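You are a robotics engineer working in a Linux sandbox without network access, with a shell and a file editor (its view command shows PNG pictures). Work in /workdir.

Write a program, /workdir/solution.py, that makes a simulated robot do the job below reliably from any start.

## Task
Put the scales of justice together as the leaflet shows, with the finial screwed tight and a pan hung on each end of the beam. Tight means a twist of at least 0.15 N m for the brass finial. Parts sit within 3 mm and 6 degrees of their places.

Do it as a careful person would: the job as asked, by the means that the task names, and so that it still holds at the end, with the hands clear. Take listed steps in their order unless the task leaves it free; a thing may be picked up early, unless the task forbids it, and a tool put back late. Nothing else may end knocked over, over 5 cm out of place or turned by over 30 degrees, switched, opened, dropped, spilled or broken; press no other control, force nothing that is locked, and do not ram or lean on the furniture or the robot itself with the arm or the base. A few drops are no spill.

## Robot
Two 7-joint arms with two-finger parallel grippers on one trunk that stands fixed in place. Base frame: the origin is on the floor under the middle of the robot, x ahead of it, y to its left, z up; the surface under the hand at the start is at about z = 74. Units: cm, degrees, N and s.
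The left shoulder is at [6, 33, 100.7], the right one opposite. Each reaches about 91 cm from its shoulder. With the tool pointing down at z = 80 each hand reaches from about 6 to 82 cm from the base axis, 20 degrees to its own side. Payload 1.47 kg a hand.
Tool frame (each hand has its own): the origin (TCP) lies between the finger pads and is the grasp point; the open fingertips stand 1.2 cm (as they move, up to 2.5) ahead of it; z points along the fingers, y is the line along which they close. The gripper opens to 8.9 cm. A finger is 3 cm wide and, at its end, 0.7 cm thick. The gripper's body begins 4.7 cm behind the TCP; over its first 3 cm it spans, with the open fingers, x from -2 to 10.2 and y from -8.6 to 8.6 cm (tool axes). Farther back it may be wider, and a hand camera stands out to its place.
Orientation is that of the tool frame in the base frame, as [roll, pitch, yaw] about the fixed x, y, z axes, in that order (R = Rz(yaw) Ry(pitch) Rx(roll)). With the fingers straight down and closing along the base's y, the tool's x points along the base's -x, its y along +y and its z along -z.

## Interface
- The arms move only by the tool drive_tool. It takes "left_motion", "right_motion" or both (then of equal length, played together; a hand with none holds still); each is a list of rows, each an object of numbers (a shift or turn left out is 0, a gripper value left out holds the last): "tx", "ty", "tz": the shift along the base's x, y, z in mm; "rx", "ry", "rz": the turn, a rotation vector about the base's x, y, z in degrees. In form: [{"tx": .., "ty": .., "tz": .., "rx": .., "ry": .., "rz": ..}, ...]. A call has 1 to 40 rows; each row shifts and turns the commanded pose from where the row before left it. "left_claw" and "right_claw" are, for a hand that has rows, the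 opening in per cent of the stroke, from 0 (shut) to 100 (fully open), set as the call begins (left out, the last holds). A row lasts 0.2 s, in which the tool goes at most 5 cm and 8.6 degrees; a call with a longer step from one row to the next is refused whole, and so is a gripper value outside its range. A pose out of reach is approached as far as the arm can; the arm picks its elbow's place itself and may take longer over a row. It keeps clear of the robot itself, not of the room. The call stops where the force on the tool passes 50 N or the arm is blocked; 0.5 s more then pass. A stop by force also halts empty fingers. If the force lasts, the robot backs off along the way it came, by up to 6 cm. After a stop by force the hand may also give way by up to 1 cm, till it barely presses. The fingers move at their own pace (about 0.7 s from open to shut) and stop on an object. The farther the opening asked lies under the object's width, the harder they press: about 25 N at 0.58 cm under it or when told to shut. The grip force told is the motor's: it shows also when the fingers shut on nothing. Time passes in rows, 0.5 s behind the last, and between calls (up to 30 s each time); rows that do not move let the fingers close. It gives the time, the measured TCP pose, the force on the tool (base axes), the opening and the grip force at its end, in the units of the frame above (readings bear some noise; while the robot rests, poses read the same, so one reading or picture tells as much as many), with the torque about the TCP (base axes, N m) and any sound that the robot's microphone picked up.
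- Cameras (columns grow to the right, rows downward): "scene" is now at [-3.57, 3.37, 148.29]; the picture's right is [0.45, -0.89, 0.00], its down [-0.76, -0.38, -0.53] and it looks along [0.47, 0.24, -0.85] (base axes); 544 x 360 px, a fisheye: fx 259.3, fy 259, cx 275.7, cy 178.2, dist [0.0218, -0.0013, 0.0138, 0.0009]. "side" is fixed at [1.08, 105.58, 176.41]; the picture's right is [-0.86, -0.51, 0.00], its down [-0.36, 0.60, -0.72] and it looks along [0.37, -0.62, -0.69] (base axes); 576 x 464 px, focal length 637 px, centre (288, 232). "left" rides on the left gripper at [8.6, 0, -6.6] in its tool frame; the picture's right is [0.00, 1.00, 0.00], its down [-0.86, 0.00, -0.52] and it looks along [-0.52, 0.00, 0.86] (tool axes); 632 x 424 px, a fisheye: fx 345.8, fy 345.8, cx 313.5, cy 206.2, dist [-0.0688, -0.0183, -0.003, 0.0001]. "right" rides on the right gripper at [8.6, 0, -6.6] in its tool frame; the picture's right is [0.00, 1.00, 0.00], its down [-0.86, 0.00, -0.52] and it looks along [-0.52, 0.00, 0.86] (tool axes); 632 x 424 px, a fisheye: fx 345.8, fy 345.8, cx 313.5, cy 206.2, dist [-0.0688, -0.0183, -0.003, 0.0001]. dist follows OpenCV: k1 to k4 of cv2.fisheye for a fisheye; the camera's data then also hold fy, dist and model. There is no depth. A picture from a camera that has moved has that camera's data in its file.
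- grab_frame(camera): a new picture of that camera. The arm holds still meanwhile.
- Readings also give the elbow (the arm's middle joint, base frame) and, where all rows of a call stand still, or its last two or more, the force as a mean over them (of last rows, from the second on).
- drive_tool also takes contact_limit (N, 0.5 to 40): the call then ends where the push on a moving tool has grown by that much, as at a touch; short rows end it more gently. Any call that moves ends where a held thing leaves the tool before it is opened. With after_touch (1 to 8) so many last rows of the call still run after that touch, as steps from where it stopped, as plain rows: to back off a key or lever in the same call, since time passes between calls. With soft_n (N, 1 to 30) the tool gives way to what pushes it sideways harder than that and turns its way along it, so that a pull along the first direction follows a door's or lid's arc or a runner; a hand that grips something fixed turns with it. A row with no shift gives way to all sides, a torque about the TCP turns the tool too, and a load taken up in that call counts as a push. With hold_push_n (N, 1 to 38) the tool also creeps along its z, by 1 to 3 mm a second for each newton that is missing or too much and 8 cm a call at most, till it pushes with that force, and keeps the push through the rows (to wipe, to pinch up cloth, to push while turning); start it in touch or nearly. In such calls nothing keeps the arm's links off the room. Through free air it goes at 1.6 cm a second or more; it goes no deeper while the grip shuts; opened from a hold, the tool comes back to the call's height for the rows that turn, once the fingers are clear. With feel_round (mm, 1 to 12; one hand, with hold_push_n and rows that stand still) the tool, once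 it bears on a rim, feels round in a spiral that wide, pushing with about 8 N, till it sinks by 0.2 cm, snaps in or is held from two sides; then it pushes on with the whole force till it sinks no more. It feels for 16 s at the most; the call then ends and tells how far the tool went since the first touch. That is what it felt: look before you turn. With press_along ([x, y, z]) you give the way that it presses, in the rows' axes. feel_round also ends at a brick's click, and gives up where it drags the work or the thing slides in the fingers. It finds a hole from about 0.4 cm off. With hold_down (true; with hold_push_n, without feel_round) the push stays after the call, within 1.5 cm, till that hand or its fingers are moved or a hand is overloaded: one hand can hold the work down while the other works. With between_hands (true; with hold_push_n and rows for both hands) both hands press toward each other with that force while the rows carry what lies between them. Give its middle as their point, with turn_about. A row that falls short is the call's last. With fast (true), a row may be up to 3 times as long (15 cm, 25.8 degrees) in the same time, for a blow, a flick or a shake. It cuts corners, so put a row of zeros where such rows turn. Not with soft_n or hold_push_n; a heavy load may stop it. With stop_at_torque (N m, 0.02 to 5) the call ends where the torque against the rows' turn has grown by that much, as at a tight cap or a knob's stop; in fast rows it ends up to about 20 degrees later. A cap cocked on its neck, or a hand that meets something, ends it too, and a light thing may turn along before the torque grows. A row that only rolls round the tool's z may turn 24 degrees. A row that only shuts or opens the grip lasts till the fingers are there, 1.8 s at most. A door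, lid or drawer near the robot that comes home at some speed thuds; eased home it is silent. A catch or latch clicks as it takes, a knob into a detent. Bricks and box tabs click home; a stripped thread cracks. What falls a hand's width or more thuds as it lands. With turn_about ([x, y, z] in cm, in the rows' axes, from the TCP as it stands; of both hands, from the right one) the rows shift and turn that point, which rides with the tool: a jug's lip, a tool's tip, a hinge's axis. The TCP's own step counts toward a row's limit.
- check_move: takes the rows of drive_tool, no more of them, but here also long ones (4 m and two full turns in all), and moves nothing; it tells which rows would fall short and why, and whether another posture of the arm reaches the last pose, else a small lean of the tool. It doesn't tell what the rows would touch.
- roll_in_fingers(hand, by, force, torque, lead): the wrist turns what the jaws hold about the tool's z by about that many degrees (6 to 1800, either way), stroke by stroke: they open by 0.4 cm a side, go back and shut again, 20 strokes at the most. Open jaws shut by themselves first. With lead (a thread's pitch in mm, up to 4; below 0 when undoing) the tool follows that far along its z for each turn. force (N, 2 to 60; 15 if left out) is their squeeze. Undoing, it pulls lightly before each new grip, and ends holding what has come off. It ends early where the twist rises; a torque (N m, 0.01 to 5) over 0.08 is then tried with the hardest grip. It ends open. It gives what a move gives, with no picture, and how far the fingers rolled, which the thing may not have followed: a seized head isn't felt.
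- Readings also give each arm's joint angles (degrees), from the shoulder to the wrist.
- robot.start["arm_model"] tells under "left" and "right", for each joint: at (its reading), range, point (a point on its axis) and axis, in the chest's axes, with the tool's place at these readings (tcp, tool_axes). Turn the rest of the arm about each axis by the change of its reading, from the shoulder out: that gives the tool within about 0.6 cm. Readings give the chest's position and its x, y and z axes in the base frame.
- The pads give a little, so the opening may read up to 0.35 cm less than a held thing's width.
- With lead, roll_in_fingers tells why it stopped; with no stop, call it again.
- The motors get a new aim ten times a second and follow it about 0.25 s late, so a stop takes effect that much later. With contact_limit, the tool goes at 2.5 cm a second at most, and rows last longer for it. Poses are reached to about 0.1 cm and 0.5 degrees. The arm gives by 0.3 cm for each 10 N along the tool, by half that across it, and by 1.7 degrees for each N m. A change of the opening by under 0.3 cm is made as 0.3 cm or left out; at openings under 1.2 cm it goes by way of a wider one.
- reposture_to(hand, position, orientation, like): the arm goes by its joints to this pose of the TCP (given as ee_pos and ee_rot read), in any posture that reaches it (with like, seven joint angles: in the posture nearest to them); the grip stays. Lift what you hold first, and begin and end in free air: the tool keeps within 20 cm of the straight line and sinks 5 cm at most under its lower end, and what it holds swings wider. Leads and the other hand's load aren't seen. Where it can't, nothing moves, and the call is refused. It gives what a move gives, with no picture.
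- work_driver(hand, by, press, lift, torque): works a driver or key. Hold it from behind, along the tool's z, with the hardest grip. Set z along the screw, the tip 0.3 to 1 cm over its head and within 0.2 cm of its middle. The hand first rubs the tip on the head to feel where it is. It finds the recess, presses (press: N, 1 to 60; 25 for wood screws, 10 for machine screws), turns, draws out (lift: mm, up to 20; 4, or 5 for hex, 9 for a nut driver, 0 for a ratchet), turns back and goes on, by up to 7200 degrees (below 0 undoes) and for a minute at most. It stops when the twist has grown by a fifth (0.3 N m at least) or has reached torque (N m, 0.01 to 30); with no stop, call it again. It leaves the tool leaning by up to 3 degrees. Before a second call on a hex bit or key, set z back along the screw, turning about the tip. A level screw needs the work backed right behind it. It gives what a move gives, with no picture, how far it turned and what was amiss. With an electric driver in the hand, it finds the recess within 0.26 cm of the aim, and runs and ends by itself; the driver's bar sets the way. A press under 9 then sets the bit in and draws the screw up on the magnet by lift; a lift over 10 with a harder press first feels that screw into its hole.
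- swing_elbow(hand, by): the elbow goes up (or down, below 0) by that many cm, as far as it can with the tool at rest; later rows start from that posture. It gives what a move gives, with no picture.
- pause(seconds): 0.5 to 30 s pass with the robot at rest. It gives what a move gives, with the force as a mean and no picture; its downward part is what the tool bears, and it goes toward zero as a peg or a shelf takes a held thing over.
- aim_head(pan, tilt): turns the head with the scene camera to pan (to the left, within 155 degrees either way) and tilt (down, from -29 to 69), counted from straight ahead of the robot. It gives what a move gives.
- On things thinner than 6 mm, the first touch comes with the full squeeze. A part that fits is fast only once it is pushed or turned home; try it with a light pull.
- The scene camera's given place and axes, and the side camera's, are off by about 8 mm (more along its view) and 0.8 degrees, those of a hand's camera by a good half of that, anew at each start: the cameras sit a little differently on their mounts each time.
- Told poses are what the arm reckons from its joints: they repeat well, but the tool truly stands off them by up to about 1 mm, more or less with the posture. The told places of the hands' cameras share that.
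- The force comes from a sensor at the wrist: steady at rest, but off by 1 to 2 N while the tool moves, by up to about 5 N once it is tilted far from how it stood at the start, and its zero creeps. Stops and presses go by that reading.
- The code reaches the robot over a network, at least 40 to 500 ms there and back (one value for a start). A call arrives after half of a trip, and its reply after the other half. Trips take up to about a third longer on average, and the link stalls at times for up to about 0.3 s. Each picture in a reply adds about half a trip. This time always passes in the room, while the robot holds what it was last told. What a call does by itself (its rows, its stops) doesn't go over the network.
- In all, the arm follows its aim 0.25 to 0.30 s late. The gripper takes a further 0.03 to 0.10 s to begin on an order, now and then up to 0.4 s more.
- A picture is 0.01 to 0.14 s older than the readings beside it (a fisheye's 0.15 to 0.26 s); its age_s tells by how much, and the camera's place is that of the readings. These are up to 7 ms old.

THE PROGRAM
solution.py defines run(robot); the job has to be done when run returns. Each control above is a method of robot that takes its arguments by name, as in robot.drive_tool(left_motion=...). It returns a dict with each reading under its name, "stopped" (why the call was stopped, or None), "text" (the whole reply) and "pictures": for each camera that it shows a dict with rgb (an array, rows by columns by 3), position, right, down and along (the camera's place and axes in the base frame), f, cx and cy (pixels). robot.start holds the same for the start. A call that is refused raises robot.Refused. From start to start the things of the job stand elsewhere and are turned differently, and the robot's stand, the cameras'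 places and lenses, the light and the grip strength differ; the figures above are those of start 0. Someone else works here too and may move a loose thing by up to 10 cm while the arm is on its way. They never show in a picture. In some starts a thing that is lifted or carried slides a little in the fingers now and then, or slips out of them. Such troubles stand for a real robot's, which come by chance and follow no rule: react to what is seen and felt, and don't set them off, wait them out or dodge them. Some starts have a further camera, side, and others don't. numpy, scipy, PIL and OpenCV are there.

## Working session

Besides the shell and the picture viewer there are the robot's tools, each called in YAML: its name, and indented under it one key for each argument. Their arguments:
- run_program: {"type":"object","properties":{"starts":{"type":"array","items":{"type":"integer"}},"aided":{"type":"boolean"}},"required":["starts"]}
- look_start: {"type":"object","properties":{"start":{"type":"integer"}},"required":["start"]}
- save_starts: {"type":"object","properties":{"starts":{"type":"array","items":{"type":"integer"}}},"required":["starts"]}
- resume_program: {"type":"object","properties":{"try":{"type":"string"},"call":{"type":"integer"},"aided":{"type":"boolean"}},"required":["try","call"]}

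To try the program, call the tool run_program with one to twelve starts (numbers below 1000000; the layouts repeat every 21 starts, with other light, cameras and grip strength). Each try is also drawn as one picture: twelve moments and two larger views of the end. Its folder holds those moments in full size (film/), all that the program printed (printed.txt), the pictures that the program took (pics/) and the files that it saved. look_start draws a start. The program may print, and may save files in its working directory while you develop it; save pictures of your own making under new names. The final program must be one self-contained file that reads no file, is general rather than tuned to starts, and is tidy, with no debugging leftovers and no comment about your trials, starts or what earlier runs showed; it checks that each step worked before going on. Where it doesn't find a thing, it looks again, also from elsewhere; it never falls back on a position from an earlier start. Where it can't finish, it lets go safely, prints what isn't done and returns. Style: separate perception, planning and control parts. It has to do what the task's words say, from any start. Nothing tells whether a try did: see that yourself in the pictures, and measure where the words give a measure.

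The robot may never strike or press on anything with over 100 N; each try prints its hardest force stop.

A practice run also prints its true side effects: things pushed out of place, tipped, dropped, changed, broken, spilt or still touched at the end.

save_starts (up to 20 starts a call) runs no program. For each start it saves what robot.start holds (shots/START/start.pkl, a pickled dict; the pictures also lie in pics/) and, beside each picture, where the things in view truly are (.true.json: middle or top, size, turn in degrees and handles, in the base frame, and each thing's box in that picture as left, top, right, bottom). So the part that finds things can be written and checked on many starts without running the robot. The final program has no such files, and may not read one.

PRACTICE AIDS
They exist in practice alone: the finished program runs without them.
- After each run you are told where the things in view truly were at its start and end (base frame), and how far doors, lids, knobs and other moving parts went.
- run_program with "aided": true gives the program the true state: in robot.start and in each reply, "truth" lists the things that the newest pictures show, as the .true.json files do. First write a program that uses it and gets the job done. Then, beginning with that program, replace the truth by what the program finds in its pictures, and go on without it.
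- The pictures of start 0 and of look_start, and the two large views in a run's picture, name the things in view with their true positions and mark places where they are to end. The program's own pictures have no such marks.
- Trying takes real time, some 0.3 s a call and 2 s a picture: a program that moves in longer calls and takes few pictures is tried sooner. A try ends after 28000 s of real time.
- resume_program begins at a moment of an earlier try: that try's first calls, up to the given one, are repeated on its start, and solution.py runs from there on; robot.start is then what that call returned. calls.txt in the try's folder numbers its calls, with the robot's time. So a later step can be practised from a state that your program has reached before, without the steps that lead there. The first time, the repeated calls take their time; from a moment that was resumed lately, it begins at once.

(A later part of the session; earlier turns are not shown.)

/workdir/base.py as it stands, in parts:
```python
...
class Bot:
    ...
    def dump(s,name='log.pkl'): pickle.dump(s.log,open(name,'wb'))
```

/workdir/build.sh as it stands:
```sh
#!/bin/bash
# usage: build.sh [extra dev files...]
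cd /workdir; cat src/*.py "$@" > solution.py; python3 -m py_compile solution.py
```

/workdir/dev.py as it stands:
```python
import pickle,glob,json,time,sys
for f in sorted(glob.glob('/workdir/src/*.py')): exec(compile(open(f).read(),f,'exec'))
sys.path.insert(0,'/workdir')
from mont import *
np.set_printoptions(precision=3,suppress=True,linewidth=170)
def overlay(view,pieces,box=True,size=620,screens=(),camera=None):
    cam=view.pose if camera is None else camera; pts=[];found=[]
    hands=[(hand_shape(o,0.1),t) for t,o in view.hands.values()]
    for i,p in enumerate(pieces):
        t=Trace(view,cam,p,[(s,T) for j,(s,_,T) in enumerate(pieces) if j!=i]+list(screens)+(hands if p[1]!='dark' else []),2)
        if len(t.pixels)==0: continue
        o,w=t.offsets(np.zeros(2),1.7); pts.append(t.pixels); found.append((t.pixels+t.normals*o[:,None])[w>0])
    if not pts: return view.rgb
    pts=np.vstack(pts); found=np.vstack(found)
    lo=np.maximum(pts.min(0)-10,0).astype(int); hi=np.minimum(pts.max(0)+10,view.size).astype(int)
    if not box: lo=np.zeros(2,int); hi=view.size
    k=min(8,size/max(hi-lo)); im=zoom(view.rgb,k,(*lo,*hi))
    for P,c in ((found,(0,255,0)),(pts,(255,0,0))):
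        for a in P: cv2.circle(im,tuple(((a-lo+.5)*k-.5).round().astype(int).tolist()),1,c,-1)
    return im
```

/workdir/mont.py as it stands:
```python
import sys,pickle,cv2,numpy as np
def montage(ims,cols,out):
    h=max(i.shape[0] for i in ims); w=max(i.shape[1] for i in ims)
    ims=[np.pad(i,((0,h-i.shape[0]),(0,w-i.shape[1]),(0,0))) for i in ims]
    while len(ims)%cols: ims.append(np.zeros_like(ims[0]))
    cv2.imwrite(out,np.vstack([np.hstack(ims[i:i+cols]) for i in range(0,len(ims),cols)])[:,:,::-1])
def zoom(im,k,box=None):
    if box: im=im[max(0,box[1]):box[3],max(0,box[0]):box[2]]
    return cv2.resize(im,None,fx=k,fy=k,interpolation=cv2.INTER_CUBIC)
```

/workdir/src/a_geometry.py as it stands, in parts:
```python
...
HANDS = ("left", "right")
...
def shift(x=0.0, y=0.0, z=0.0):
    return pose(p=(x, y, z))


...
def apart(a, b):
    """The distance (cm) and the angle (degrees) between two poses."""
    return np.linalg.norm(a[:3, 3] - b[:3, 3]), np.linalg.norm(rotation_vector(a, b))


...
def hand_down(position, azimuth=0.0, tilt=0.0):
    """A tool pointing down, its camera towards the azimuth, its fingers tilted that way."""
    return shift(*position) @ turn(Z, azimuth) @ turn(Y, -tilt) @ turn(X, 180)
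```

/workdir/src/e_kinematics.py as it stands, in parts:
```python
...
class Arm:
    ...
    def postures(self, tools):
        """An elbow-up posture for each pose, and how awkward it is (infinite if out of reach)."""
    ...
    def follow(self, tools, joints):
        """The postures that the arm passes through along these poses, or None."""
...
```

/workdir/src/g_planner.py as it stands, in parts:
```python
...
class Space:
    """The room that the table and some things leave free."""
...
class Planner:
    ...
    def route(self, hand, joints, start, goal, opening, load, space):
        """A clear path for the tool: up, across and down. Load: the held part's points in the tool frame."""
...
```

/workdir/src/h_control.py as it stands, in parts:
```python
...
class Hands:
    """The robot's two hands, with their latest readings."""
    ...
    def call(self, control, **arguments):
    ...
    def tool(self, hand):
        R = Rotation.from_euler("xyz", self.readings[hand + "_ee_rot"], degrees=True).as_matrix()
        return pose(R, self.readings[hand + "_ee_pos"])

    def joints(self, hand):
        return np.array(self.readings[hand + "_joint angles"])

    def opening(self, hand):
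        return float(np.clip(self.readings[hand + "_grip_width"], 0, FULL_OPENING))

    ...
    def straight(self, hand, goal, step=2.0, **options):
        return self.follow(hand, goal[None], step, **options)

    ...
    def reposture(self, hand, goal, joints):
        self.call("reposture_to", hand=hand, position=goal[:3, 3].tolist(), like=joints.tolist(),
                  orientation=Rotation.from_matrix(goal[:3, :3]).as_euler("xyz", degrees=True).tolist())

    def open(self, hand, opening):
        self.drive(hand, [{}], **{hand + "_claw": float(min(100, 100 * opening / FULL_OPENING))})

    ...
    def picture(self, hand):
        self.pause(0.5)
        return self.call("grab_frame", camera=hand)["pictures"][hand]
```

run_program:
  starts: [21,22,23,24,25,26,27,28,29,30,31]
  aided: true

```text
start 21: the program crashed; ended at 37 s after 17 calls; force stops 0; side effects: none; picture: runs/015_start21/film.png
truly, at the start (base frame, cm): marble plinth middle [66.9, 18.4, 82.2], turned -72.0 degrees; reeded column middle [76.3, 30.8, 79.5], turned -131.0 degrees; balance beam middle [46.7, 16.6, 75.2], turned 3.0 degrees; hanging pan middle [59.5, 62.9, 78.3], turned -24.0 degrees; hanging pan middle [54.7, -2.0, 78.3], turned 138.0 degrees; brass finial middle [66.5, 37.7, 75.2], turned 56.0 degrees
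truly, at the end (base frame, cm): marble plinth middle [66.9, 18.4, 82.2], turned -72.0 degrees; reeded column middle [76.3, 30.8, 79.5], turned -131.0 degrees; balance beam middle [46.7, 16.6, 75.2], turned 3.0 degrees; hanging pan middle [59.5, 62.9, 78.3], turned -24.0 degrees; hanging pan middle [54.7, -2.0, 78.3], turned 138.0 degrees; brass finial middle [66.5, 37.7, 75.2], turned 56.0 degrees
6.2 [-31.5 -17.3   1.9 116.    0.6  81.3 -29.8]
10.2 [-27.6 -17.6  -1.4 116.3  -0.4  81.  -28.7]
12.8 None [0.05 0.2 ] [-18. -17.  10. 141.  25.  18. -29.] [-17. -17.   9. 141.  25.  18. -28.]
18.4 None [0.06 0.45] [ -5.  15.  27.  89. -21.  84. 115.] [ -4.  15.  26.  89. -20.  83. 115.]
26.1 None [0.05 0.26] [-42.  11.  41.  97.   8.  75. -94.] [-41.  11.  40.  97.   8.  75. -94.]
31.4 None [0.06 0.24] [-57. -19.  23. 116.   7.  82. -36.] [-59. -20.  25. 116.   8.  82. -37.]
35.6 None [0.1  0.39] [-13.  -6.  42. 126. -34.  27.  56.] [-10.  -6.  39. 126. -33.  27.  56.]
Traceback (most recent call last):
  File "solution.py", line 1101, in run
    q=P.arms[h].follow(path,H.joints(h))[-1]
      ~~~~~~~~~~~~~~~~^^^^^^^^^^^^^^^^^^
  File "solution.py", line 669, in follow
    for tool in tools:
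                ^^^^^
TypeError: 'NoneType' object is not iterable

start 22: the program crashed; ended at 37 s after 17 calls; force stops 0; side effects: none; picture: runs/015_start22/film.png
truly, at the start (base frame, cm): marble plinth middle [59.0, 25.1, 82.2], turned 112.0 degrees; reeded column middle [57.7, 39.0, 79.5], turned 55.0 degrees; balance beam middle [57.7, -1.6, 75.2], turned 73.0 degrees; hanging pan middle [42.3, 24.2, 78.3], turned -116.0 degrees; hanging pan middle [73.9, 27.4, 78.3], turned -65.0 degrees; brass finial middle [69.0, 59.1, 75.2], turned 104.0 degrees
truly, at the end (base frame, cm): marble plinth middle [59.0, 25.1, 82.2], turned 112.0 degrees; reeded column middle [57.7, 39.0, 79.5], turned 55.0 degrees; balance beam middle [57.7, -1.6, 75.2], turned 73.0 degrees; hanging pan middle [42.3, 24.2, 78.3], turned -116.0 degrees; hanging pan middle [73.9, 27.4, 78.3], turned -65.0 degrees; brass finial middle [69.0, 59.1, 75.2], turned 104.0 degrees
5.6 [-30.8 -17.3   1.5 116.    0.2  81.2 -29.4]
10.3 [-23.9 -17.5  -4.5 116.2  -1.4  81.1 -27.9]
12.8 None [0.06 0.49] [-17. -17.   9. 141.  25.  18. -28.] [-16. -17.   8. 141.  25.  18. -28.]
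18.3 None [0.03 0.34] [ -4.  15.  26.  89. -21.  83. 115.] [ -3.  16.  26.  89. -21.  84. 116.]
25.9 None [0.07 0.28] [-42.  11.  40.  97.   8.  75. -94.] [-42.  11.  40.  97.   8.  75. -94.]
30.9 None [0.11 0.  ] [-57. -19.  23. 116.   8.  82. -36.] [-59. -20.  25. 116.   8.  82. -37.]
35.5 None [0.12 0.22] [ -8.  -6.  38. 126. -35.  28.  57.] [ -6.  -6.  36. 126. -35.  28.  57.]
Traceback (most recent call last):
  File "solution.py", line 1101, in run
    q=P.arms[h].follow(path,H.joints(h))[-1]
      ~~~~~~~~~~~~~~~~^^^^^^^^^^^^^^^^^^
  File "solution.py", line 669, in follow
    for tool in tools:
                ^^^^^
TypeError: 'NoneType' object is not iterable

start 23: the program crashed; ended at 36 s after 17 calls; force stops 0; side effects: none; picture: runs/015_start23/film.png
truly, at the start (base frame, cm): marble plinth middle [47.4, -6.8, 82.2], turned 146.0 degrees; reeded column middle [79.7, 44.4, 79.5], turned 61.0 degrees; balance beam middle [69.8, -5.7, 75.2], turned 145.0 degrees; hanging pan middle [76.9, 32.2, 78.3], turned -74.0 degrees; hanging pan middle [76.3, 19.1, 78.3], turned -119.0 degrees; brass finial middle [48.8, 16.7, 75.2], turned -136.0 degrees
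truly, at the end (base frame, cm): marble plinth middle [47.4, -6.8, 82.2], turned 146.0 degrees; reeded column middle [79.7, 44.4, 79.5], turned 61.0 degrees; balance beam middle [69.8, -5.7, 75.2], turned 145.0 degrees; hanging pan middle [76.9, 32.2, 78.3], turned -74.0 degrees; hanging pan middle [76.3, 19.1, 78.3], turned -119.0 degrees; brass finial middle [48.8, 16.7, 75.2], turned -136.0 degrees
5.8 [-28.5 -17.5  -0.5 116.3  -0.4  81.  -29. ]
10.7 [-28.1 -17.3  -1.  116.   -0.2  81.3 -28.8]
13.1 None [0.06 0.34] [-15. -17.   7. 141.  23.  18. -27.] [-14. -17.   7. 141.  23.  18. -27.]
18.4 None [0.04 0.22] [ -3.  15.  25.  89. -20.  83. 115.] [ -2.  15.  24.  89. -20.  84. 115.]
25.6 None [0.01 0.28] [-39.  11.  38.  97.   9.  75. -95.] [-43.  11.  42.  97.   8.  75. -94.]
30.4 None [0.04 0.22] [-59. -19.  25. 116.   8.  82. -37.] [-60. -19.  26. 116.   8.  82. -37.]
34.5 None [0.07 0.29] [-13.  -6.  42. 126. -33.  27.  56.] [-10.  -6.  40. 126. -34.  28.  57.]
Traceback (most recent call last):
  File "solution.py", line 1101, in run
    q=P.arms[h].follow(path,H.joints(h))[-1]
      ~~~~~~~~~~~~~~~~^^^^^^^^^^^^^^^^^^
  File "solution.py", line 669, in follow
    for tool in tools:
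                ^^^^^
TypeError: 'NoneType' object is not iterable

start 24: the program crashed; ended at 36 s after 17 calls; force stops 0; side effects: none; picture: runs/015_start24/film.png
truly, at the start (base frame, cm): marble plinth middle [50.8, 32.4, 82.2], turned -134.0 degrees; reeded column middle [72.1, 12.8, 79.5], turned -125.0 degrees; balance beam middle [66.4, 0.4, 75.2], turned -41.0 degrees; hanging pan middle [53.4, 11.2, 78.3], turned 86.0 degrees; hanging pan middle [44.3, -15.0, 78.3], turned -26.0 degrees; brass finial middle [77.0, 28.8, 75.2], turned -13.0 degrees
truly, at the end (base frame, cm): marble plinth middle [50.8, 32.4, 82.2], turned -134.0 degrees; reeded column middle [72.1, 12.8, 79.5], turned -125.0 degrees; balance beam middle [66.4, 0.4, 75.2], turned -41.0 degrees; hanging pan middle [53.4, 11.2, 78.3], turned 86.0 degrees; hanging pan middle [44.3, -15.0, 78.3], turned -26.0 degrees; brass finial middle [77.0, 28.8, 75.2], turned -13.0 degrees
5.3 [-29.5 -17.2   0.2 116.1   0.2  81.1 -29.2]
9.4 [-27.9 -17.4  -1.1 116.2  -0.3  81.1 -29. ]
12.1 None [0.06 0.36] [-16. -17.   8. 141.  24.  18. -28.] [-16. -17.   8. 141.  23.  18. -27.]
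17.5 None [0.08 0.45] [ -4.  15.  26.  89. -21.  83. 115.] [ -3.  15.  25.  89. -21.  83. 115.]
25.1 None [0.09 0.2 ] [-41.  11.  39.  97.   8.  75. -94.] [-42.  11.  40.  98.   8.  75. -94.]
30.5 None [0.06 0.17] [-58. -19.  24. 116.   8.  82. -36.] [-60. -19.  25. 116.   8.  82. -37.]
34.7 None [0.04 0.46] [-13.  -7.  42. 126. -33.  27.  56.] [-10.  -6.  40. 126. -33.  28.  56.]
Traceback (most recent call last):
  File "solution.py", line 1101, in run
    q=P.arms[h].follow(path,H.joints(h))[-1]
      ~~~~~~~~~~~~~~~~^^^^^^^^^^^^^^^^^^
  File "solution.py", line 669, in follow
    for tool in tools:
                ^^^^^
TypeError: 'NoneType' object is not iterable

start 25: the program crashed; ended at 41 s after 17 calls; force stops 0; side effects: none; picture: runs/015_start25/film.png
truly, at the start (base frame, cm): marble plinth middle [66.0, 13.1, 82.2], turned -96.0 degrees; reeded column middle [71.7, 30.9, 79.5], turned -142.0 degrees; balance beam middle [61.3, -6.2, 75.2], turned 104.0 degrees; hanging pan middle [72.3, 40.7, 78.3], turned 85.0 degrees; hanging pan middle [48.2, 18.5, 78.3], turned -33.0 degrees; brass finial middle [61.7, 53.0, 75.2], turned -1.0 degrees
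truly, at the end (base frame, cm): marble plinth middle [66.0, 13.1, 82.2], turned -96.0 degrees; reeded column middle [71.7, 30.9, 79.5], turned -142.0 degrees; balance beam middle [61.3, -6.2, 75.2], turned 104.0 degrees; hanging pan middle [72.3, 40.7, 78.3], turned 85.0 degrees; hanging pan middle [48.2, 18.5, 78.3], turned -33.0 degrees; brass finial middle [61.7, 53.0, 75.2], turned -1.0 degrees
5.4 [-29.2 -17.4   0.  116.2   0.   81.  -29.2]
10.6 [-25.6 -17.4  -3.1 116.2  -0.7  81.1 -28.5]
13.4 None [0.11 0.32] [-16. -17.   8. 141.  24.  18. -28.] [-15. -17.   7. 141.  23.  18. -27.]
19.7 None [0.04 0.14] [ -4.  15.  26.  89. -21.  83. 115.] [ -3.  15.  25.  89. -20.  83. 115.]
28.2 None [0.05 0.27] [-40.  11.  39.  97.   9.  75. -94.] [-45.  11.  44.  98.   8.  75. -94.]
34.3 None [0.11 0.14] [-61. -20.  26. 116.   9.  82. -37.] [-60. -20.  26. 116.   8.  82. -37.]
38.8 None [0.07 0.36] [-10.  -6.  39. 126. -34.  27.  57.] [ -8.  -6.  37. 126. -34.  28.  57.]
Traceback (most recent call last):
  File "solution.py", line 1101, in run
    q=P.arms[h].follow(path,H.joints(h))[-1]
      ~~~~~~~~~~~~~~~~^^^^^^^^^^^^^^^^^^
  File "solution.py", line 669, in follow
    for tool in tools:
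                ^^^^^
TypeError: 'NoneType' object is not iterable

start 26: the program crashed; ended at 42 s after 17 calls; force stops 0; side effects: none; picture: runs/015_start26/film.png
truly, at the start (base frame, cm): marble plinth middle [76.4, 19.8, 82.2], turned 98.0 degrees; reeded column middle [70.9, 7.7, 79.5], turned 5.0 degrees; balance beam middle [66.6, -5.0, 75.2], turned 168.0 degrees; hanging pan middle [59.0, 33.8, 78.3], turned -142.0 degrees; hanging pan middle [66.1, -25.1, 78.3], turned -56.0 degrees; brass finial middle [53.4, 25.1, 75.2], turned 134.0 degrees
truly, at the end (base frame, cm): marble plinth middle [76.4, 19.8, 82.2], turned 98.0 degrees; reeded column middle [70.9, 7.7, 79.5], turned 5.0 degrees; balance beam middle [66.6, -5.0, 75.2], turned 168.0 degrees; hanging pan middle [59.0, 33.8, 78.3], turned -142.0 degrees; hanging pan middle [66.1, -25.1, 78.3], turned -56.0 degrees; brass finial middle [53.4, 25.1, 75.2], turned 134.0 degrees
5.7 [-29.  -17.4  -0.2 116.3  -0.2  81.  -29. ]
10.4 [-27.9 -17.3  -1.2 116.1  -0.2  81.1 -28.8]
13.3 None [0.08 0.45] [-16. -17.   8. 141.  24.  18. -28.] [-14. -17.   6. 141.  24.  18. -28.]
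20.0 None [0.1 0.2] [ -3.  15.  25.  89. -20.  83. 115.] [ -2.  16.  24.  89. -20.  84. 115.]
28.6 None [0.11 0.45] [-40.  11.  38.  97.   9.  75. -95.] [-45.  11.  43.  98.   8.  75. -94.]
34.8 None [0.04 0.37] [-61. -20.  26. 116.   9.  82. -37.] [-60. -19.  26. 116.   8.  82. -37.]
39.4 None [0.13 0.25] [-13.  -6.  42. 126. -33.  27.  56.] [-10.  -6.  40. 126. -34.  27.  57.]
Traceback (most recent call last):
  File "solution.py", line 1101, in run
    q=P.arms[h].follow(path,H.joints(h))[-1]
      ~~~~~~~~~~~~~~~~^^^^^^^^^^^^^^^^^^
  File "solution.py", line 669, in follow
    for tool in tools:
                ^^^^^
TypeError: 'NoneType' object is not iterable

start 27: the program crashed; ended at 37 s after 17 calls; force stops 0; side effects: none; picture: runs/015_start27/film.png
truly, at the start (base frame, cm): marble plinth middle [65.4, 21.3, 82.2], turned 159.0 degrees; reeded column middle [46.3, 24.5, 79.5], turned 150.0 degrees; balance beam middle [71.2, -4.0, 75.2], turned 85.0 degrees; hanging pan middle [57.0, 37.1, 78.3], turned -1.0 degrees; hanging pan middle [61.5, -3.2, 78.3], turned -38.0 degrees; brass finial middle [79.7, 13.8, 75.2], turned 76.0 degrees
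truly, at the end (base frame, cm): marble plinth middle [65.4, 21.3, 82.2], turned 159.0 degrees; reeded column middle [46.3, 24.5, 79.5], turned 150.0 degrees; balance beam middle [71.2, -4.0, 75.2], turned 85.0 degrees; hanging pan middle [57.0, 37.1, 78.3], turned -1.0 degrees; hanging pan middle [61.5, -3.2, 78.3], turned -38.0 degrees; brass finial middle [79.7, 13.8, 75.2], turned 76.0 degrees
4.1 [-2.91e+01 -1.73e+01 -1.00e-01  1.16e+02  0.00e+00  8.13e+01 -2.91e+01]
9.4 [-26.8 -17.1  -2.1 115.9  -0.5  81.4 -28.5]
12.0 None [0.06 0.22] [-16. -17.   8. 141.  24.  18. -28.] [-15. -17.   7. 141.  24.  18. -28.]
17.8 None [0.06 0.39] [ -3.  15.  25.  89. -21.  83. 115.] [ -2.  16.  24.  89. -20.  84. 115.]
25.6 None [0.09 0.16] [-40.  11.  39.  97.   9.  75. -94.] [-44.  11.  43.  98.   8.  75. -94.]
30.9 None [0.04 0.25] [-60. -20.  26. 116.   9.  82. -37.] [-60. -19.  26. 116.   8.  82. -37.]
35.1 None [0.06 0.22] [-11.  -6.  41. 126. -34.  27.  56.] [ -9.  -6.  38. 126. -34.  27.  57.]
Traceback (most recent call last):
  File "solution.py", line 1101, in run
    q=P.arms[h].follow(path,H.joints(h))[-1]
      ~~~~~~~~~~~~~~~~^^^^^^^^^^^^^^^^^^
  File "solution.py", line 669, in follow
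    for tool in tools:
                ^^^^^
TypeError: 'NoneType' object is not iterable

start 28: the program crashed; ended at 35 s after 17 calls; force stops 0; side effects: none; picture: runs/015_start28/film.png
truly, at the start (base frame, cm): marble plinth middle [70.0, 1.7, 82.2], turned 91.0 degrees; reeded column middle [76.5, 22.6, 79.5], turned -10.0 degrees; balance beam middle [44.3, 5.9, 75.2], turned -154.0 degrees; hanging pan middle [54.1, 31.8, 78.3], turned -88.0 degrees; hanging pan middle [47.4, -10.6, 78.3], turned -79.0 degrees; brass finial middle [68.2, 37.8, 75.2], turned 127.0 degrees
truly, at the end (base frame, cm): marble plinth middle [70.0, 1.7, 82.2], turned 91.0 degrees; reeded column middle [76.5, 22.6, 79.5], turned -10.0 degrees; balance beam middle [44.3, 5.9, 75.2], turned -154.0 degrees; hanging pan middle [54.1, 31.8, 78.3], turned -88.0 degrees; hanging pan middle [47.4, -10.6, 78.3], turned -79.0 degrees; brass finial middle [68.2, 37.8, 75.2], turned 127.0 degrees
4.7 [-2.900e+01 -1.730e+01 -3.000e-01  1.161e+02  1.000e-01  8.110e+01
 -2.940e+01]
9.6 [-28.1 -17.4  -1.  116.1  -0.2  81.2 -28.9]
12.1 None [0.02 0.41] [-16. -17.   8. 141.  24.  18. -28.] [-15. -17.   7. 141.  22.  18. -26.]
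17.4 None [0.1  0.47] [ -4.  15.  26.  89. -21.  83. 115.] [ -2.  15.  25.  89. -21.  83. 116.]
24.9 None [0.04 0.2 ] [-40.  11.  39.  97.   9.  75. -94.] [-45.  11.  43.  98.   8.  75. -94.]
29.9 None [0.05 0.  ] [-61. -20.  26. 116.   9.  82. -37.] [-60. -20.  26. 116.   8.  82. -37.]
34.0 None [0.09 0.22] [-13.  -7.  42. 126. -33.  27.  56.] [-10.  -6.  40. 126. -34.  27.  56.]
Traceback (most recent call last):
  File "solution.py", line 1101, in run
    q=P.arms[h].follow(path,H.joints(h))[-1]
      ~~~~~~~~~~~~~~~~^^^^^^^^^^^^^^^^^^
  File "solution.py", line 669, in follow
    for tool in tools:
                ^^^^^
TypeError: 'NoneType' object is not iterable

start 29: the program crashed; ended at 35 s after 17 calls; force stops 0; side effects: none; picture: runs/015_start29/film.png
truly, at the start (base frame, cm): marble plinth middle [59.8, 11.3, 82.2], turned -63.0 degrees; reeded column middle [80.1, 11.6, 79.5], turned -24.0 degrees; balance beam middle [69.2, -11.7, 75.2], turned -145.0 degrees; hanging pan middle [78.1, 28.7, 78.3], turned 44.0 degrees; hanging pan middle [62.3, -29.7, 78.3], turned -35.0 degrees; brass finial middle [61.3, 42.0, 75.2], turned 83.0 degrees
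truly, at the end (base frame, cm): marble plinth middle [59.8, 11.3, 82.2], turned -63.0 degrees; reeded column middle [80.1, 11.6, 79.5], turned -24.0 degrees; balance beam middle [69.2, -11.7, 75.2], turned -145.0 degrees; hanging pan middle [78.1, 28.7, 78.3], turned 44.0 degrees; hanging pan middle [62.3, -29.7, 78.3], turned -35.0 degrees; brass finial middle [61.3, 42.0, 75.2], turned 83.0 degrees
5.7 [-28.3 -17.2  -0.9 115.9   0.   81.3 -29.1]
9.5 [-28.  -17.1  -1.1 115.9  -0.2  81.3 -28.8]
12.0 None [0.1  0.72] [-15. -17.   7. 141.  23.  18. -27.] [-15. -17.   7. 141.  21.  17. -25.]
17.1 None [0.05 0.6 ] [ -4.  15.  26.  89. -21.  83. 115.] [ -3.  15.  25.  90. -20.  82. 115.]
24.5 None [0.07 0.14] [-40.  11.  38.  97.   9.  75. -95.] [-44.  11.  43.  97.   8.  75. -94.]
29.4 None [0.03 0.22] [-60. -19.  25. 116.   8.  82. -37.] [-61. -20.  26. 116.   8.  82. -37.]
33.6 None [0.09 0.37] [-13.  -6.  42. 126. -33.  27.  56.] [-10.  -6.  40. 126. -34.  28.  57.]
Traceback (most recent call last):
  File "solution.py", line 1101, in run
    q=P.arms[h].follow(path,H.joints(h))[-1]
      ~~~~~~~~~~~~~~~~^^^^^^^^^^^^^^^^^^
  File "solution.py", line 669, in follow
    for tool in tools:
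                ^^^^^
TypeError: 'NoneType' object is not iterable

start 30: the program crashed; ended at 35 s after 17 calls; force stops 0; side effects: none; picture: runs/015_start30/film.png
truly, at the start (base frame, cm): marble plinth middle [56.6, 5.9, 82.2], turned -1.0 degrees; reeded column middle [55.9, 17.3, 79.5], turned 136.0 degrees; balance beam middle [69.5, -7.7, 75.2], turned -81.0 degrees; hanging pan middle [48.5, 30.1, 78.3], turned 147.0 degrees; hanging pan middle [58.3, -15.9, 78.3], turned 143.0 degrees; brass finial middle [39.8, 24.6, 75.2], turned 14.0 degrees; leaflet middle [91.9, 1.1, 87.3], turned -82.0 degrees
truly, at the end (base frame, cm): marble plinth middle [56.6, 5.9, 82.2], turned -1.0 degrees; reeded column middle [55.9, 17.3, 79.5], turned 136.0 degrees; balance beam middle [69.5, -7.7, 75.2], turned -81.0 degrees; hanging pan middle [48.5, 30.1, 78.3], turned 147.0 degrees; hanging pan middle [58.3, -15.9, 78.3], turned 143.0 degrees; brass finial middle [39.8, 24.6, 75.2], turned 14.0 degrees; leaflet middle [91.9, 1.1, 87.3], turned -82.0 degrees
4.0 [-29.3 -17.2   0.  116.    0.2  81.2 -29.1]
9.2 [-28.9 -17.3  -0.2 116.1  -0.2  81.2 -28.8]
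11.7 None [0.06 0.28] [-16. -17.   8. 141.  24.  18. -28.] [-15. -17.   8. 141.  23.  18. -26.]
16.9 None [0.09 0.23] [ -4.  15.  26.  89. -21.  83. 115.] [ -3.  15.  25.  89. -21.  83. 115.]
24.3 None [0.11 0.32] [-41.  11.  39.  97.   8.  75. -94.] [-45.  11.  44.  97.   7.  75. -93.]
29.2 None [0.07 0.17] [-61. -20.  26. 116.   9.  82. -37.] [-61. -20.  26. 116.   8.  82. -37.]
33.4 None [0.05 0.47] [-14.  -7.  43. 126. -33.  27.  56.] [-12.  -7.  40. 126. -33.  27.  56.]
Traceback (most recent call last):
  File "solution.py", line 1101, in run
    q=P.arms[h].follow(path,H.joints(h))[-1]
      ~~~~~~~~~~~~~~~~^^^^^^^^^^^^^^^^^^
  File "solution.py", line 669, in follow
    for tool in tools:
                ^^^^^
TypeError: 'NoneType' object is not iterable

start 31: the program crashed; ended at 33 s after 17 calls; force stops 0; side effects: none; picture: runs/015_start31/film.png
truly, at the start (base frame, cm): marble plinth middle [66.7, 11.3, 82.2], turned 93.0 degrees; reeded column middle [61.9, -13.9, 79.5], turned -134.0 degrees; balance beam middle [73.3, -11.7, 75.2], turned -101.0 degrees; hanging pan middle [66.6, 37.2, 78.3], turned -84.0 degrees; hanging pan middle [60.0, -23.4, 78.3], turned -54.0 degrees; brass finial middle [61.6, 23.7, 75.2], turned 106.0 degrees
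truly, at the end (base frame, cm): marble plinth middle [66.7, 11.3, 82.2], turned 93.0 degrees; reeded column middle [61.9, -13.9, 79.5], turned -134.0 degrees; balance beam middle [73.3, -11.7, 75.2], turned -101.0 degrees; hanging pan middle [66.6, 37.2, 78.3], turned -84.0 degrees; hanging pan middle [60.0, -23.4, 78.3], turned -54.0 degrees; brass finial middle [61.6, 23.7, 75.2], turned 106.0 degrees
3.8 [-29.7 -17.2   0.3 116.    0.3  81.3 -29.3]
8.2 [-2.86e+01 -1.72e+01 -5.00e-01  1.16e+02 -1.00e-01  8.12e+01 -2.89e+01]
10.7 None [0.02 0.14] [-16. -17.   8. 141.  24.  18. -28.] [-15. -17.   7. 141.  23.  18. -27.]
15.7 None [0.03 0.16] [ -4.  15.  26.  89. -21.  83. 115.] [ -3.  15.  25.  89. -20.  83. 115.]
22.9 None [0.05 0.51] [-41.  11.  40.  97.   8.  75. -94.] [-42.  11.  40.  97.   9.  75. -95.]
27.7 None [0.04 0.42] [-57. -19.  23. 116.   8.  82. -36.] [-59. -19.  25. 116.   8.  82. -37.]
31.8 None [0.05 0.22] [-14.  -7.  43. 126. -33.  27.  56.] [-11.  -6.  40. 126. -34.  28.  56.]
Traceback (most recent call last):
  File "solution.py", line 1101, in run
    q=P.arms[h].follow(path,H.joints(h))[-1]
      ~~~~~~~~~~~~~~~~^^^^^^^^^^^^^^^^^^
  File "solution.py", line 669, in follow
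    for tool in tools:
                ^^^^^
TypeError: 'NoneType' object is not iterable
```

```bash
cd /workdir; cat > exp4.py <<'E'
import pickle,sys
SURVEY={"left":[((58,40,103),0,35),((58,24,103),90,15),((58,32,103),-90,15)],
        "right":[((58,-8,103),0,35),((58,-6,103),-70,12),((58,-6,103),110,15)]}
PARK={"left":hand_down((44,52,108)),"right":hand_down((44,-52,108))}
def run(robot):
    sys.stdout=open('out.txt','w'); np.set_printoptions(suppress=True)
    H=Hands(robot); P=Planner(robot.start); S=Space([],74); log=[]
    for h in HANDS:
        H.straight(h,shift(z=108-H.tool(h)[2,3])@H.tool(h))
        H.reposture(h,PARK[h],P.arms[h].postures(PARK[h][None])[0][0]); print(H.readings['time_s'],H.joints(h))
    for h in HANDS:
        for g in [hand_down(*a) for a in SURVEY[h]]+[PARK[h]]:
            path=P.route(h,H.joints(h),H.tool(h),g,8.9,np.zeros((0,3)),S)
            q=P.arms[h].follow(path,H.joints(h))[-1]
            st=H.follow(h,path); print(H.readings['time_s'],st,np.round(apart(H.tool(h),g),2),P.arms[h].postures(g[None])[0][0].round(),H.joints(h).round())
            if g is not PARK[h]:
                p=dict(H.picture(h)); p['cam']=h; p['hands']={k:(H.tool(k),H.opening(k)) for k in HANDS}; p['truth']=H.readings.get('truth'); log.append(p)
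        r=H.call('swing_elbow',hand=h,by=10); print('swing',H.readings['time_s'],H.joints(h).round(),r['stopped'],np.round(apart(H.tool(h),g),2))
    pickle.dump(log,open('log.pkl','wb')); sys.stdout.flush()
E
./build.sh exp4.py; cat > t.py <<'E'
from dev import *
exec(open('exp4.py').read())
s=pickle.load(open('shots/0/start.pkl','rb')); P=Planner(s); S=Space([],74)
for h in HANDS:
    T=PARK[h]; q=P.arms[h].postures(T[None])[0][0]
    for g in [hand_down(*a) for a in SURVEY[h]]+[PARK[h]]:
        path=P.route(h,q,T,g,8.9,np.zeros((0,3)),S); q=P.arms[h].follow(path,q)[-1]; T=g; print(q.round(),P.arms[h].postures(g[None]))
E
python3 t.py
```

```text
[-17. -12.   8. 134.  16.  25. -21.] (array([[ -8.411, -12.041,   0.008, 133.68 ,  11.825,  24.098, -17.708]]), array([0.046]))
[ -3.  14.  23.  91. -20.  82. 113.] (array([[ 16.217,  12.639,  -0.096,  91.167, -14.573,  80.751, 109.07 ]]), array([0.042]))
[-37.  10.  35.  97.   9.  75. -95.] (array([[ -5.522,   8.678,   0.107,  96.853,  15.357,  76.394, -99.284]]), array([0.016]))
[-50. -11.  21. 110.   4.  81. -30.] (array([[-26.606, -10.474,  -0.   , 109.589,   0.   ,  80.878, -26.588]]), array([0.]))
[ -3.  -0.  32. 119. -30.  34.  51.] (array([[ 27.416,  -0.235,   2.018, 118.769, -30.342,  33.879,  50.728]]), array([0.064]))
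[ 12.  27.  29.  74. -24.  86. 111.] (array([[ 31.293,  24.299,   1.242,  74.721, -12.294,  83.754, 104.067]]), array([0.016]))
[-24.  36.  66.  80. -19.  79. -71.] (array([[ 21.026,  21.03 ,   0.74 ,  80.537,  15.049,  78.381, -91.334]]), array([0.016]))
[-65. -13.  34. 109.   7.  81. -33.] (array([[-25.191, -10.482,  -1.218, 109.606,  -0.22 ,  80.876, -26.363]]), array([0.]))
```

```bash
cd /workdir && ls -la . src && cat build.sh dev.py && wc -l src/*.py && cat exp4.py
```

```text
.:
total 156
drwxr-xr-x  9 agent agent  4096 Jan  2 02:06 .
drwxr-xr-x 22 root  root   4096 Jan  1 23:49 ..
drwxr-xr-x  2 agent agent  4096 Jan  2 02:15 __pycache__
-rw-r--r--  1 agent agent  2352 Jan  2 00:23 base.py
-rwxr-xr-x  1 agent agent   131 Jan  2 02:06 build.sh
-rw-r--r--  1 agent agent  1187 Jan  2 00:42 dev.py
-rw-r--r--  1 agent agent  1083 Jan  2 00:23 exp1.py
-rw-r--r--  1 agent agent  1978 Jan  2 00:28 exp2.py
-rw-r--r--  1 agent agent  1128 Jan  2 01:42 exp3.py
-rw-r--r--  1 agent agent  1355 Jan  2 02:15 exp4.py
-rw-r--r--  1 agent agent  3199 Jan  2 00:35 fit1.py
-rw-r--r--  1 agent agent  1208 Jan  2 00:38 fit2.py
-rw-r--r--  1 agent agent  6878 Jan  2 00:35 fitdev.py
-rw-r--r--  1 agent agent  2754 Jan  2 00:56 kin.py
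-rw-r--r--  1 agent agent   520 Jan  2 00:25 mont.py
drwxr-xr-x  2 agent agent  4096 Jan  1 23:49 pics
-rw-r--r--  1 agent agent  1125 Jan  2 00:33 rect.py
drwxr-xr-x 25 agent agent  4096 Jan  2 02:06 runs
drwxr-xr-x 23 agent agent  4096 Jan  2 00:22 shots
-rw-r--r--  1 agent agent 54346 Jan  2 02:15 solution.py
drwxr-xr-x  2 agent agent  4096 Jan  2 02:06 src
drwxr-xr-x  3 agent agent  4096 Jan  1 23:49 start0
-rw-r--r--  1 agent agent   384 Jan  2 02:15 t.py
drwxr-xr-x  2 agent agent  4096 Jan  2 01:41 v
-rw-r--r--  1 agent agent  1554 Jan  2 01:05 xlib.py

src:
total 72
drwxr-xr-x 2 agent agent  4096 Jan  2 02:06 .
drwxr-xr-x 9 agent agent  4096 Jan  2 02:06 ..
-rw-r--r-- 1 agent agent  3035 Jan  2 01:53 a_geometry.py
-rw-r--r-- 1 agent agent 10858 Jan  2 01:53 b_shapes.py
-rw-r--r-- 1 agent agent 14311 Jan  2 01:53 c_vision.py
-rw-r--r-- 1 agent agent  4334 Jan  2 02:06 e_kinematics.py
-rw-r--r-- 1 agent agent  4041 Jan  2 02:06 f_grasps.py
-rw-r--r-- 1 agent agent 12785 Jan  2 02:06 g_planner.py
-rw-r--r-- 1 agent agent  3627 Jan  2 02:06 h_control.py
#!/bin/bash
# usage: build.sh [extra dev files...]
cd /workdir; cat src/*.py "$@" > solution.py; python3 -m py_compile solution.py
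import pickle,glob,json,time,sys
for f in sorted(glob.glob('/workdir/src/*.py')): exec(compile(open(f).read(),f,'exec'))
sys.path.insert(0,'/workdir')
from mont import *
np.set_printoptions(precision=3,suppress=True,linewidth=170)
def overlay(view,pieces,box=True,size=620,screens=(),camera=None):
    cam=view.pose if camera is None else camera; pts=[];found=[]
    hands=[(hand_shape(o,0.1),t) for t,o in view.hands.values()]
    for i,p in enumerate(pieces):
        t=Trace(view,cam,p,[(s,T) for j,(s,_,T) in enumerate(pieces) if j!=i]+list(screens)+(hands if p[1]!='dark' else []),2)
        if len(t.pixels)==0: continue
        o,w=t.offsets(np.zeros(2),1.7); pts.append(t.pixels); found.append((t.pixels+t.normals*o[:,None])[w>0])
    if not pts: return view.rgb
    pts=np.vstack(pts); found=np.vstack(found)
    lo=np.maximum(pts.min(0)-10,0).astype(int); hi=np.minimum(pts.max(0)+10,view.size).astype(int)
    if not box: lo=np.zeros(2,int); hi=view.size
    k=min(8,size/max(hi-lo)); im=zoom(view.rgb,k,(*lo,*hi))
    for P,c in ((found,(0,255,0)),(pts,(255,0,0))):
        for a in P: cv2.circle(im,tuple(((a-lo+.5)*k-.5).round().astype(int).tolist()),1,c,-1)
    return im
   99 src/a_geometry.py
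  230 src/b_shapes.py
  270 src/c_vision.py
   77 src/e_kinematics.py
   90 src/f_grasps.py
  234 src/g_planner.py
   88 src/h_control.py
 1088 total
import pickle,sys
SURVEY={"left":[((58,40,103),0,35),((58,24,103),90,15),((58,32,103),-90,15)],
        "right":[((58,-8,103),0,35),((58,-6,103),-70,12),((58,-6,103),110,15)]}
PARK={"left":hand_down((44,52,108)),"right":hand_down((44,-52,108))}
def run(robot):
    sys.stdout=open('out.txt','w'); np.set_printoptions(suppress=True)
    H=Hands(robot); P=Planner(robot.start); S=Space([],74); log=[]
    for h in HANDS:
        H.straight(h,shift(z=108-H.tool(h)[2,3])@H.tool(h))
        H.reposture(h,PARK[h],P.arms[h].postures(PARK[h][None])[0][0]); print(H.readings['time_s'],H.joints(h))
    for h in HANDS:
        for g in [hand_down(*a) for a in SURVEY[h]]+[PARK[h]]:
            path=P.route(h,H.joints(h),H.tool(h),g,8.9,np.zeros((0,3)),S)
            q=P.arms[h].follow(path,H.joints(h))[-1]
            st=H.follow(h,path); print(H.readings['time_s'],st,np.round(apart(H.tool(h),g),2),P.arms[h].postures(g[None])[0][0].round(),H.joints(h).round())
            if g is not PARK[h]:
                p=dict(H.picture(h)); p['cam']=h; p['hands']={k:(H.tool(k),H.opening(k)) for k in HANDS}; p['truth']=H.readings.get('truth'); log.append(p)
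        r=H.call('swing_elbow',hand=h,by=10); print('swing',H.readings['time_s'],H.joints(h).round(),r['stopped'],np.round(apart(H.tool(h),g),2))
    pickle.dump(log,open('log.pkl','wb')); sys.stdout.flush()
```

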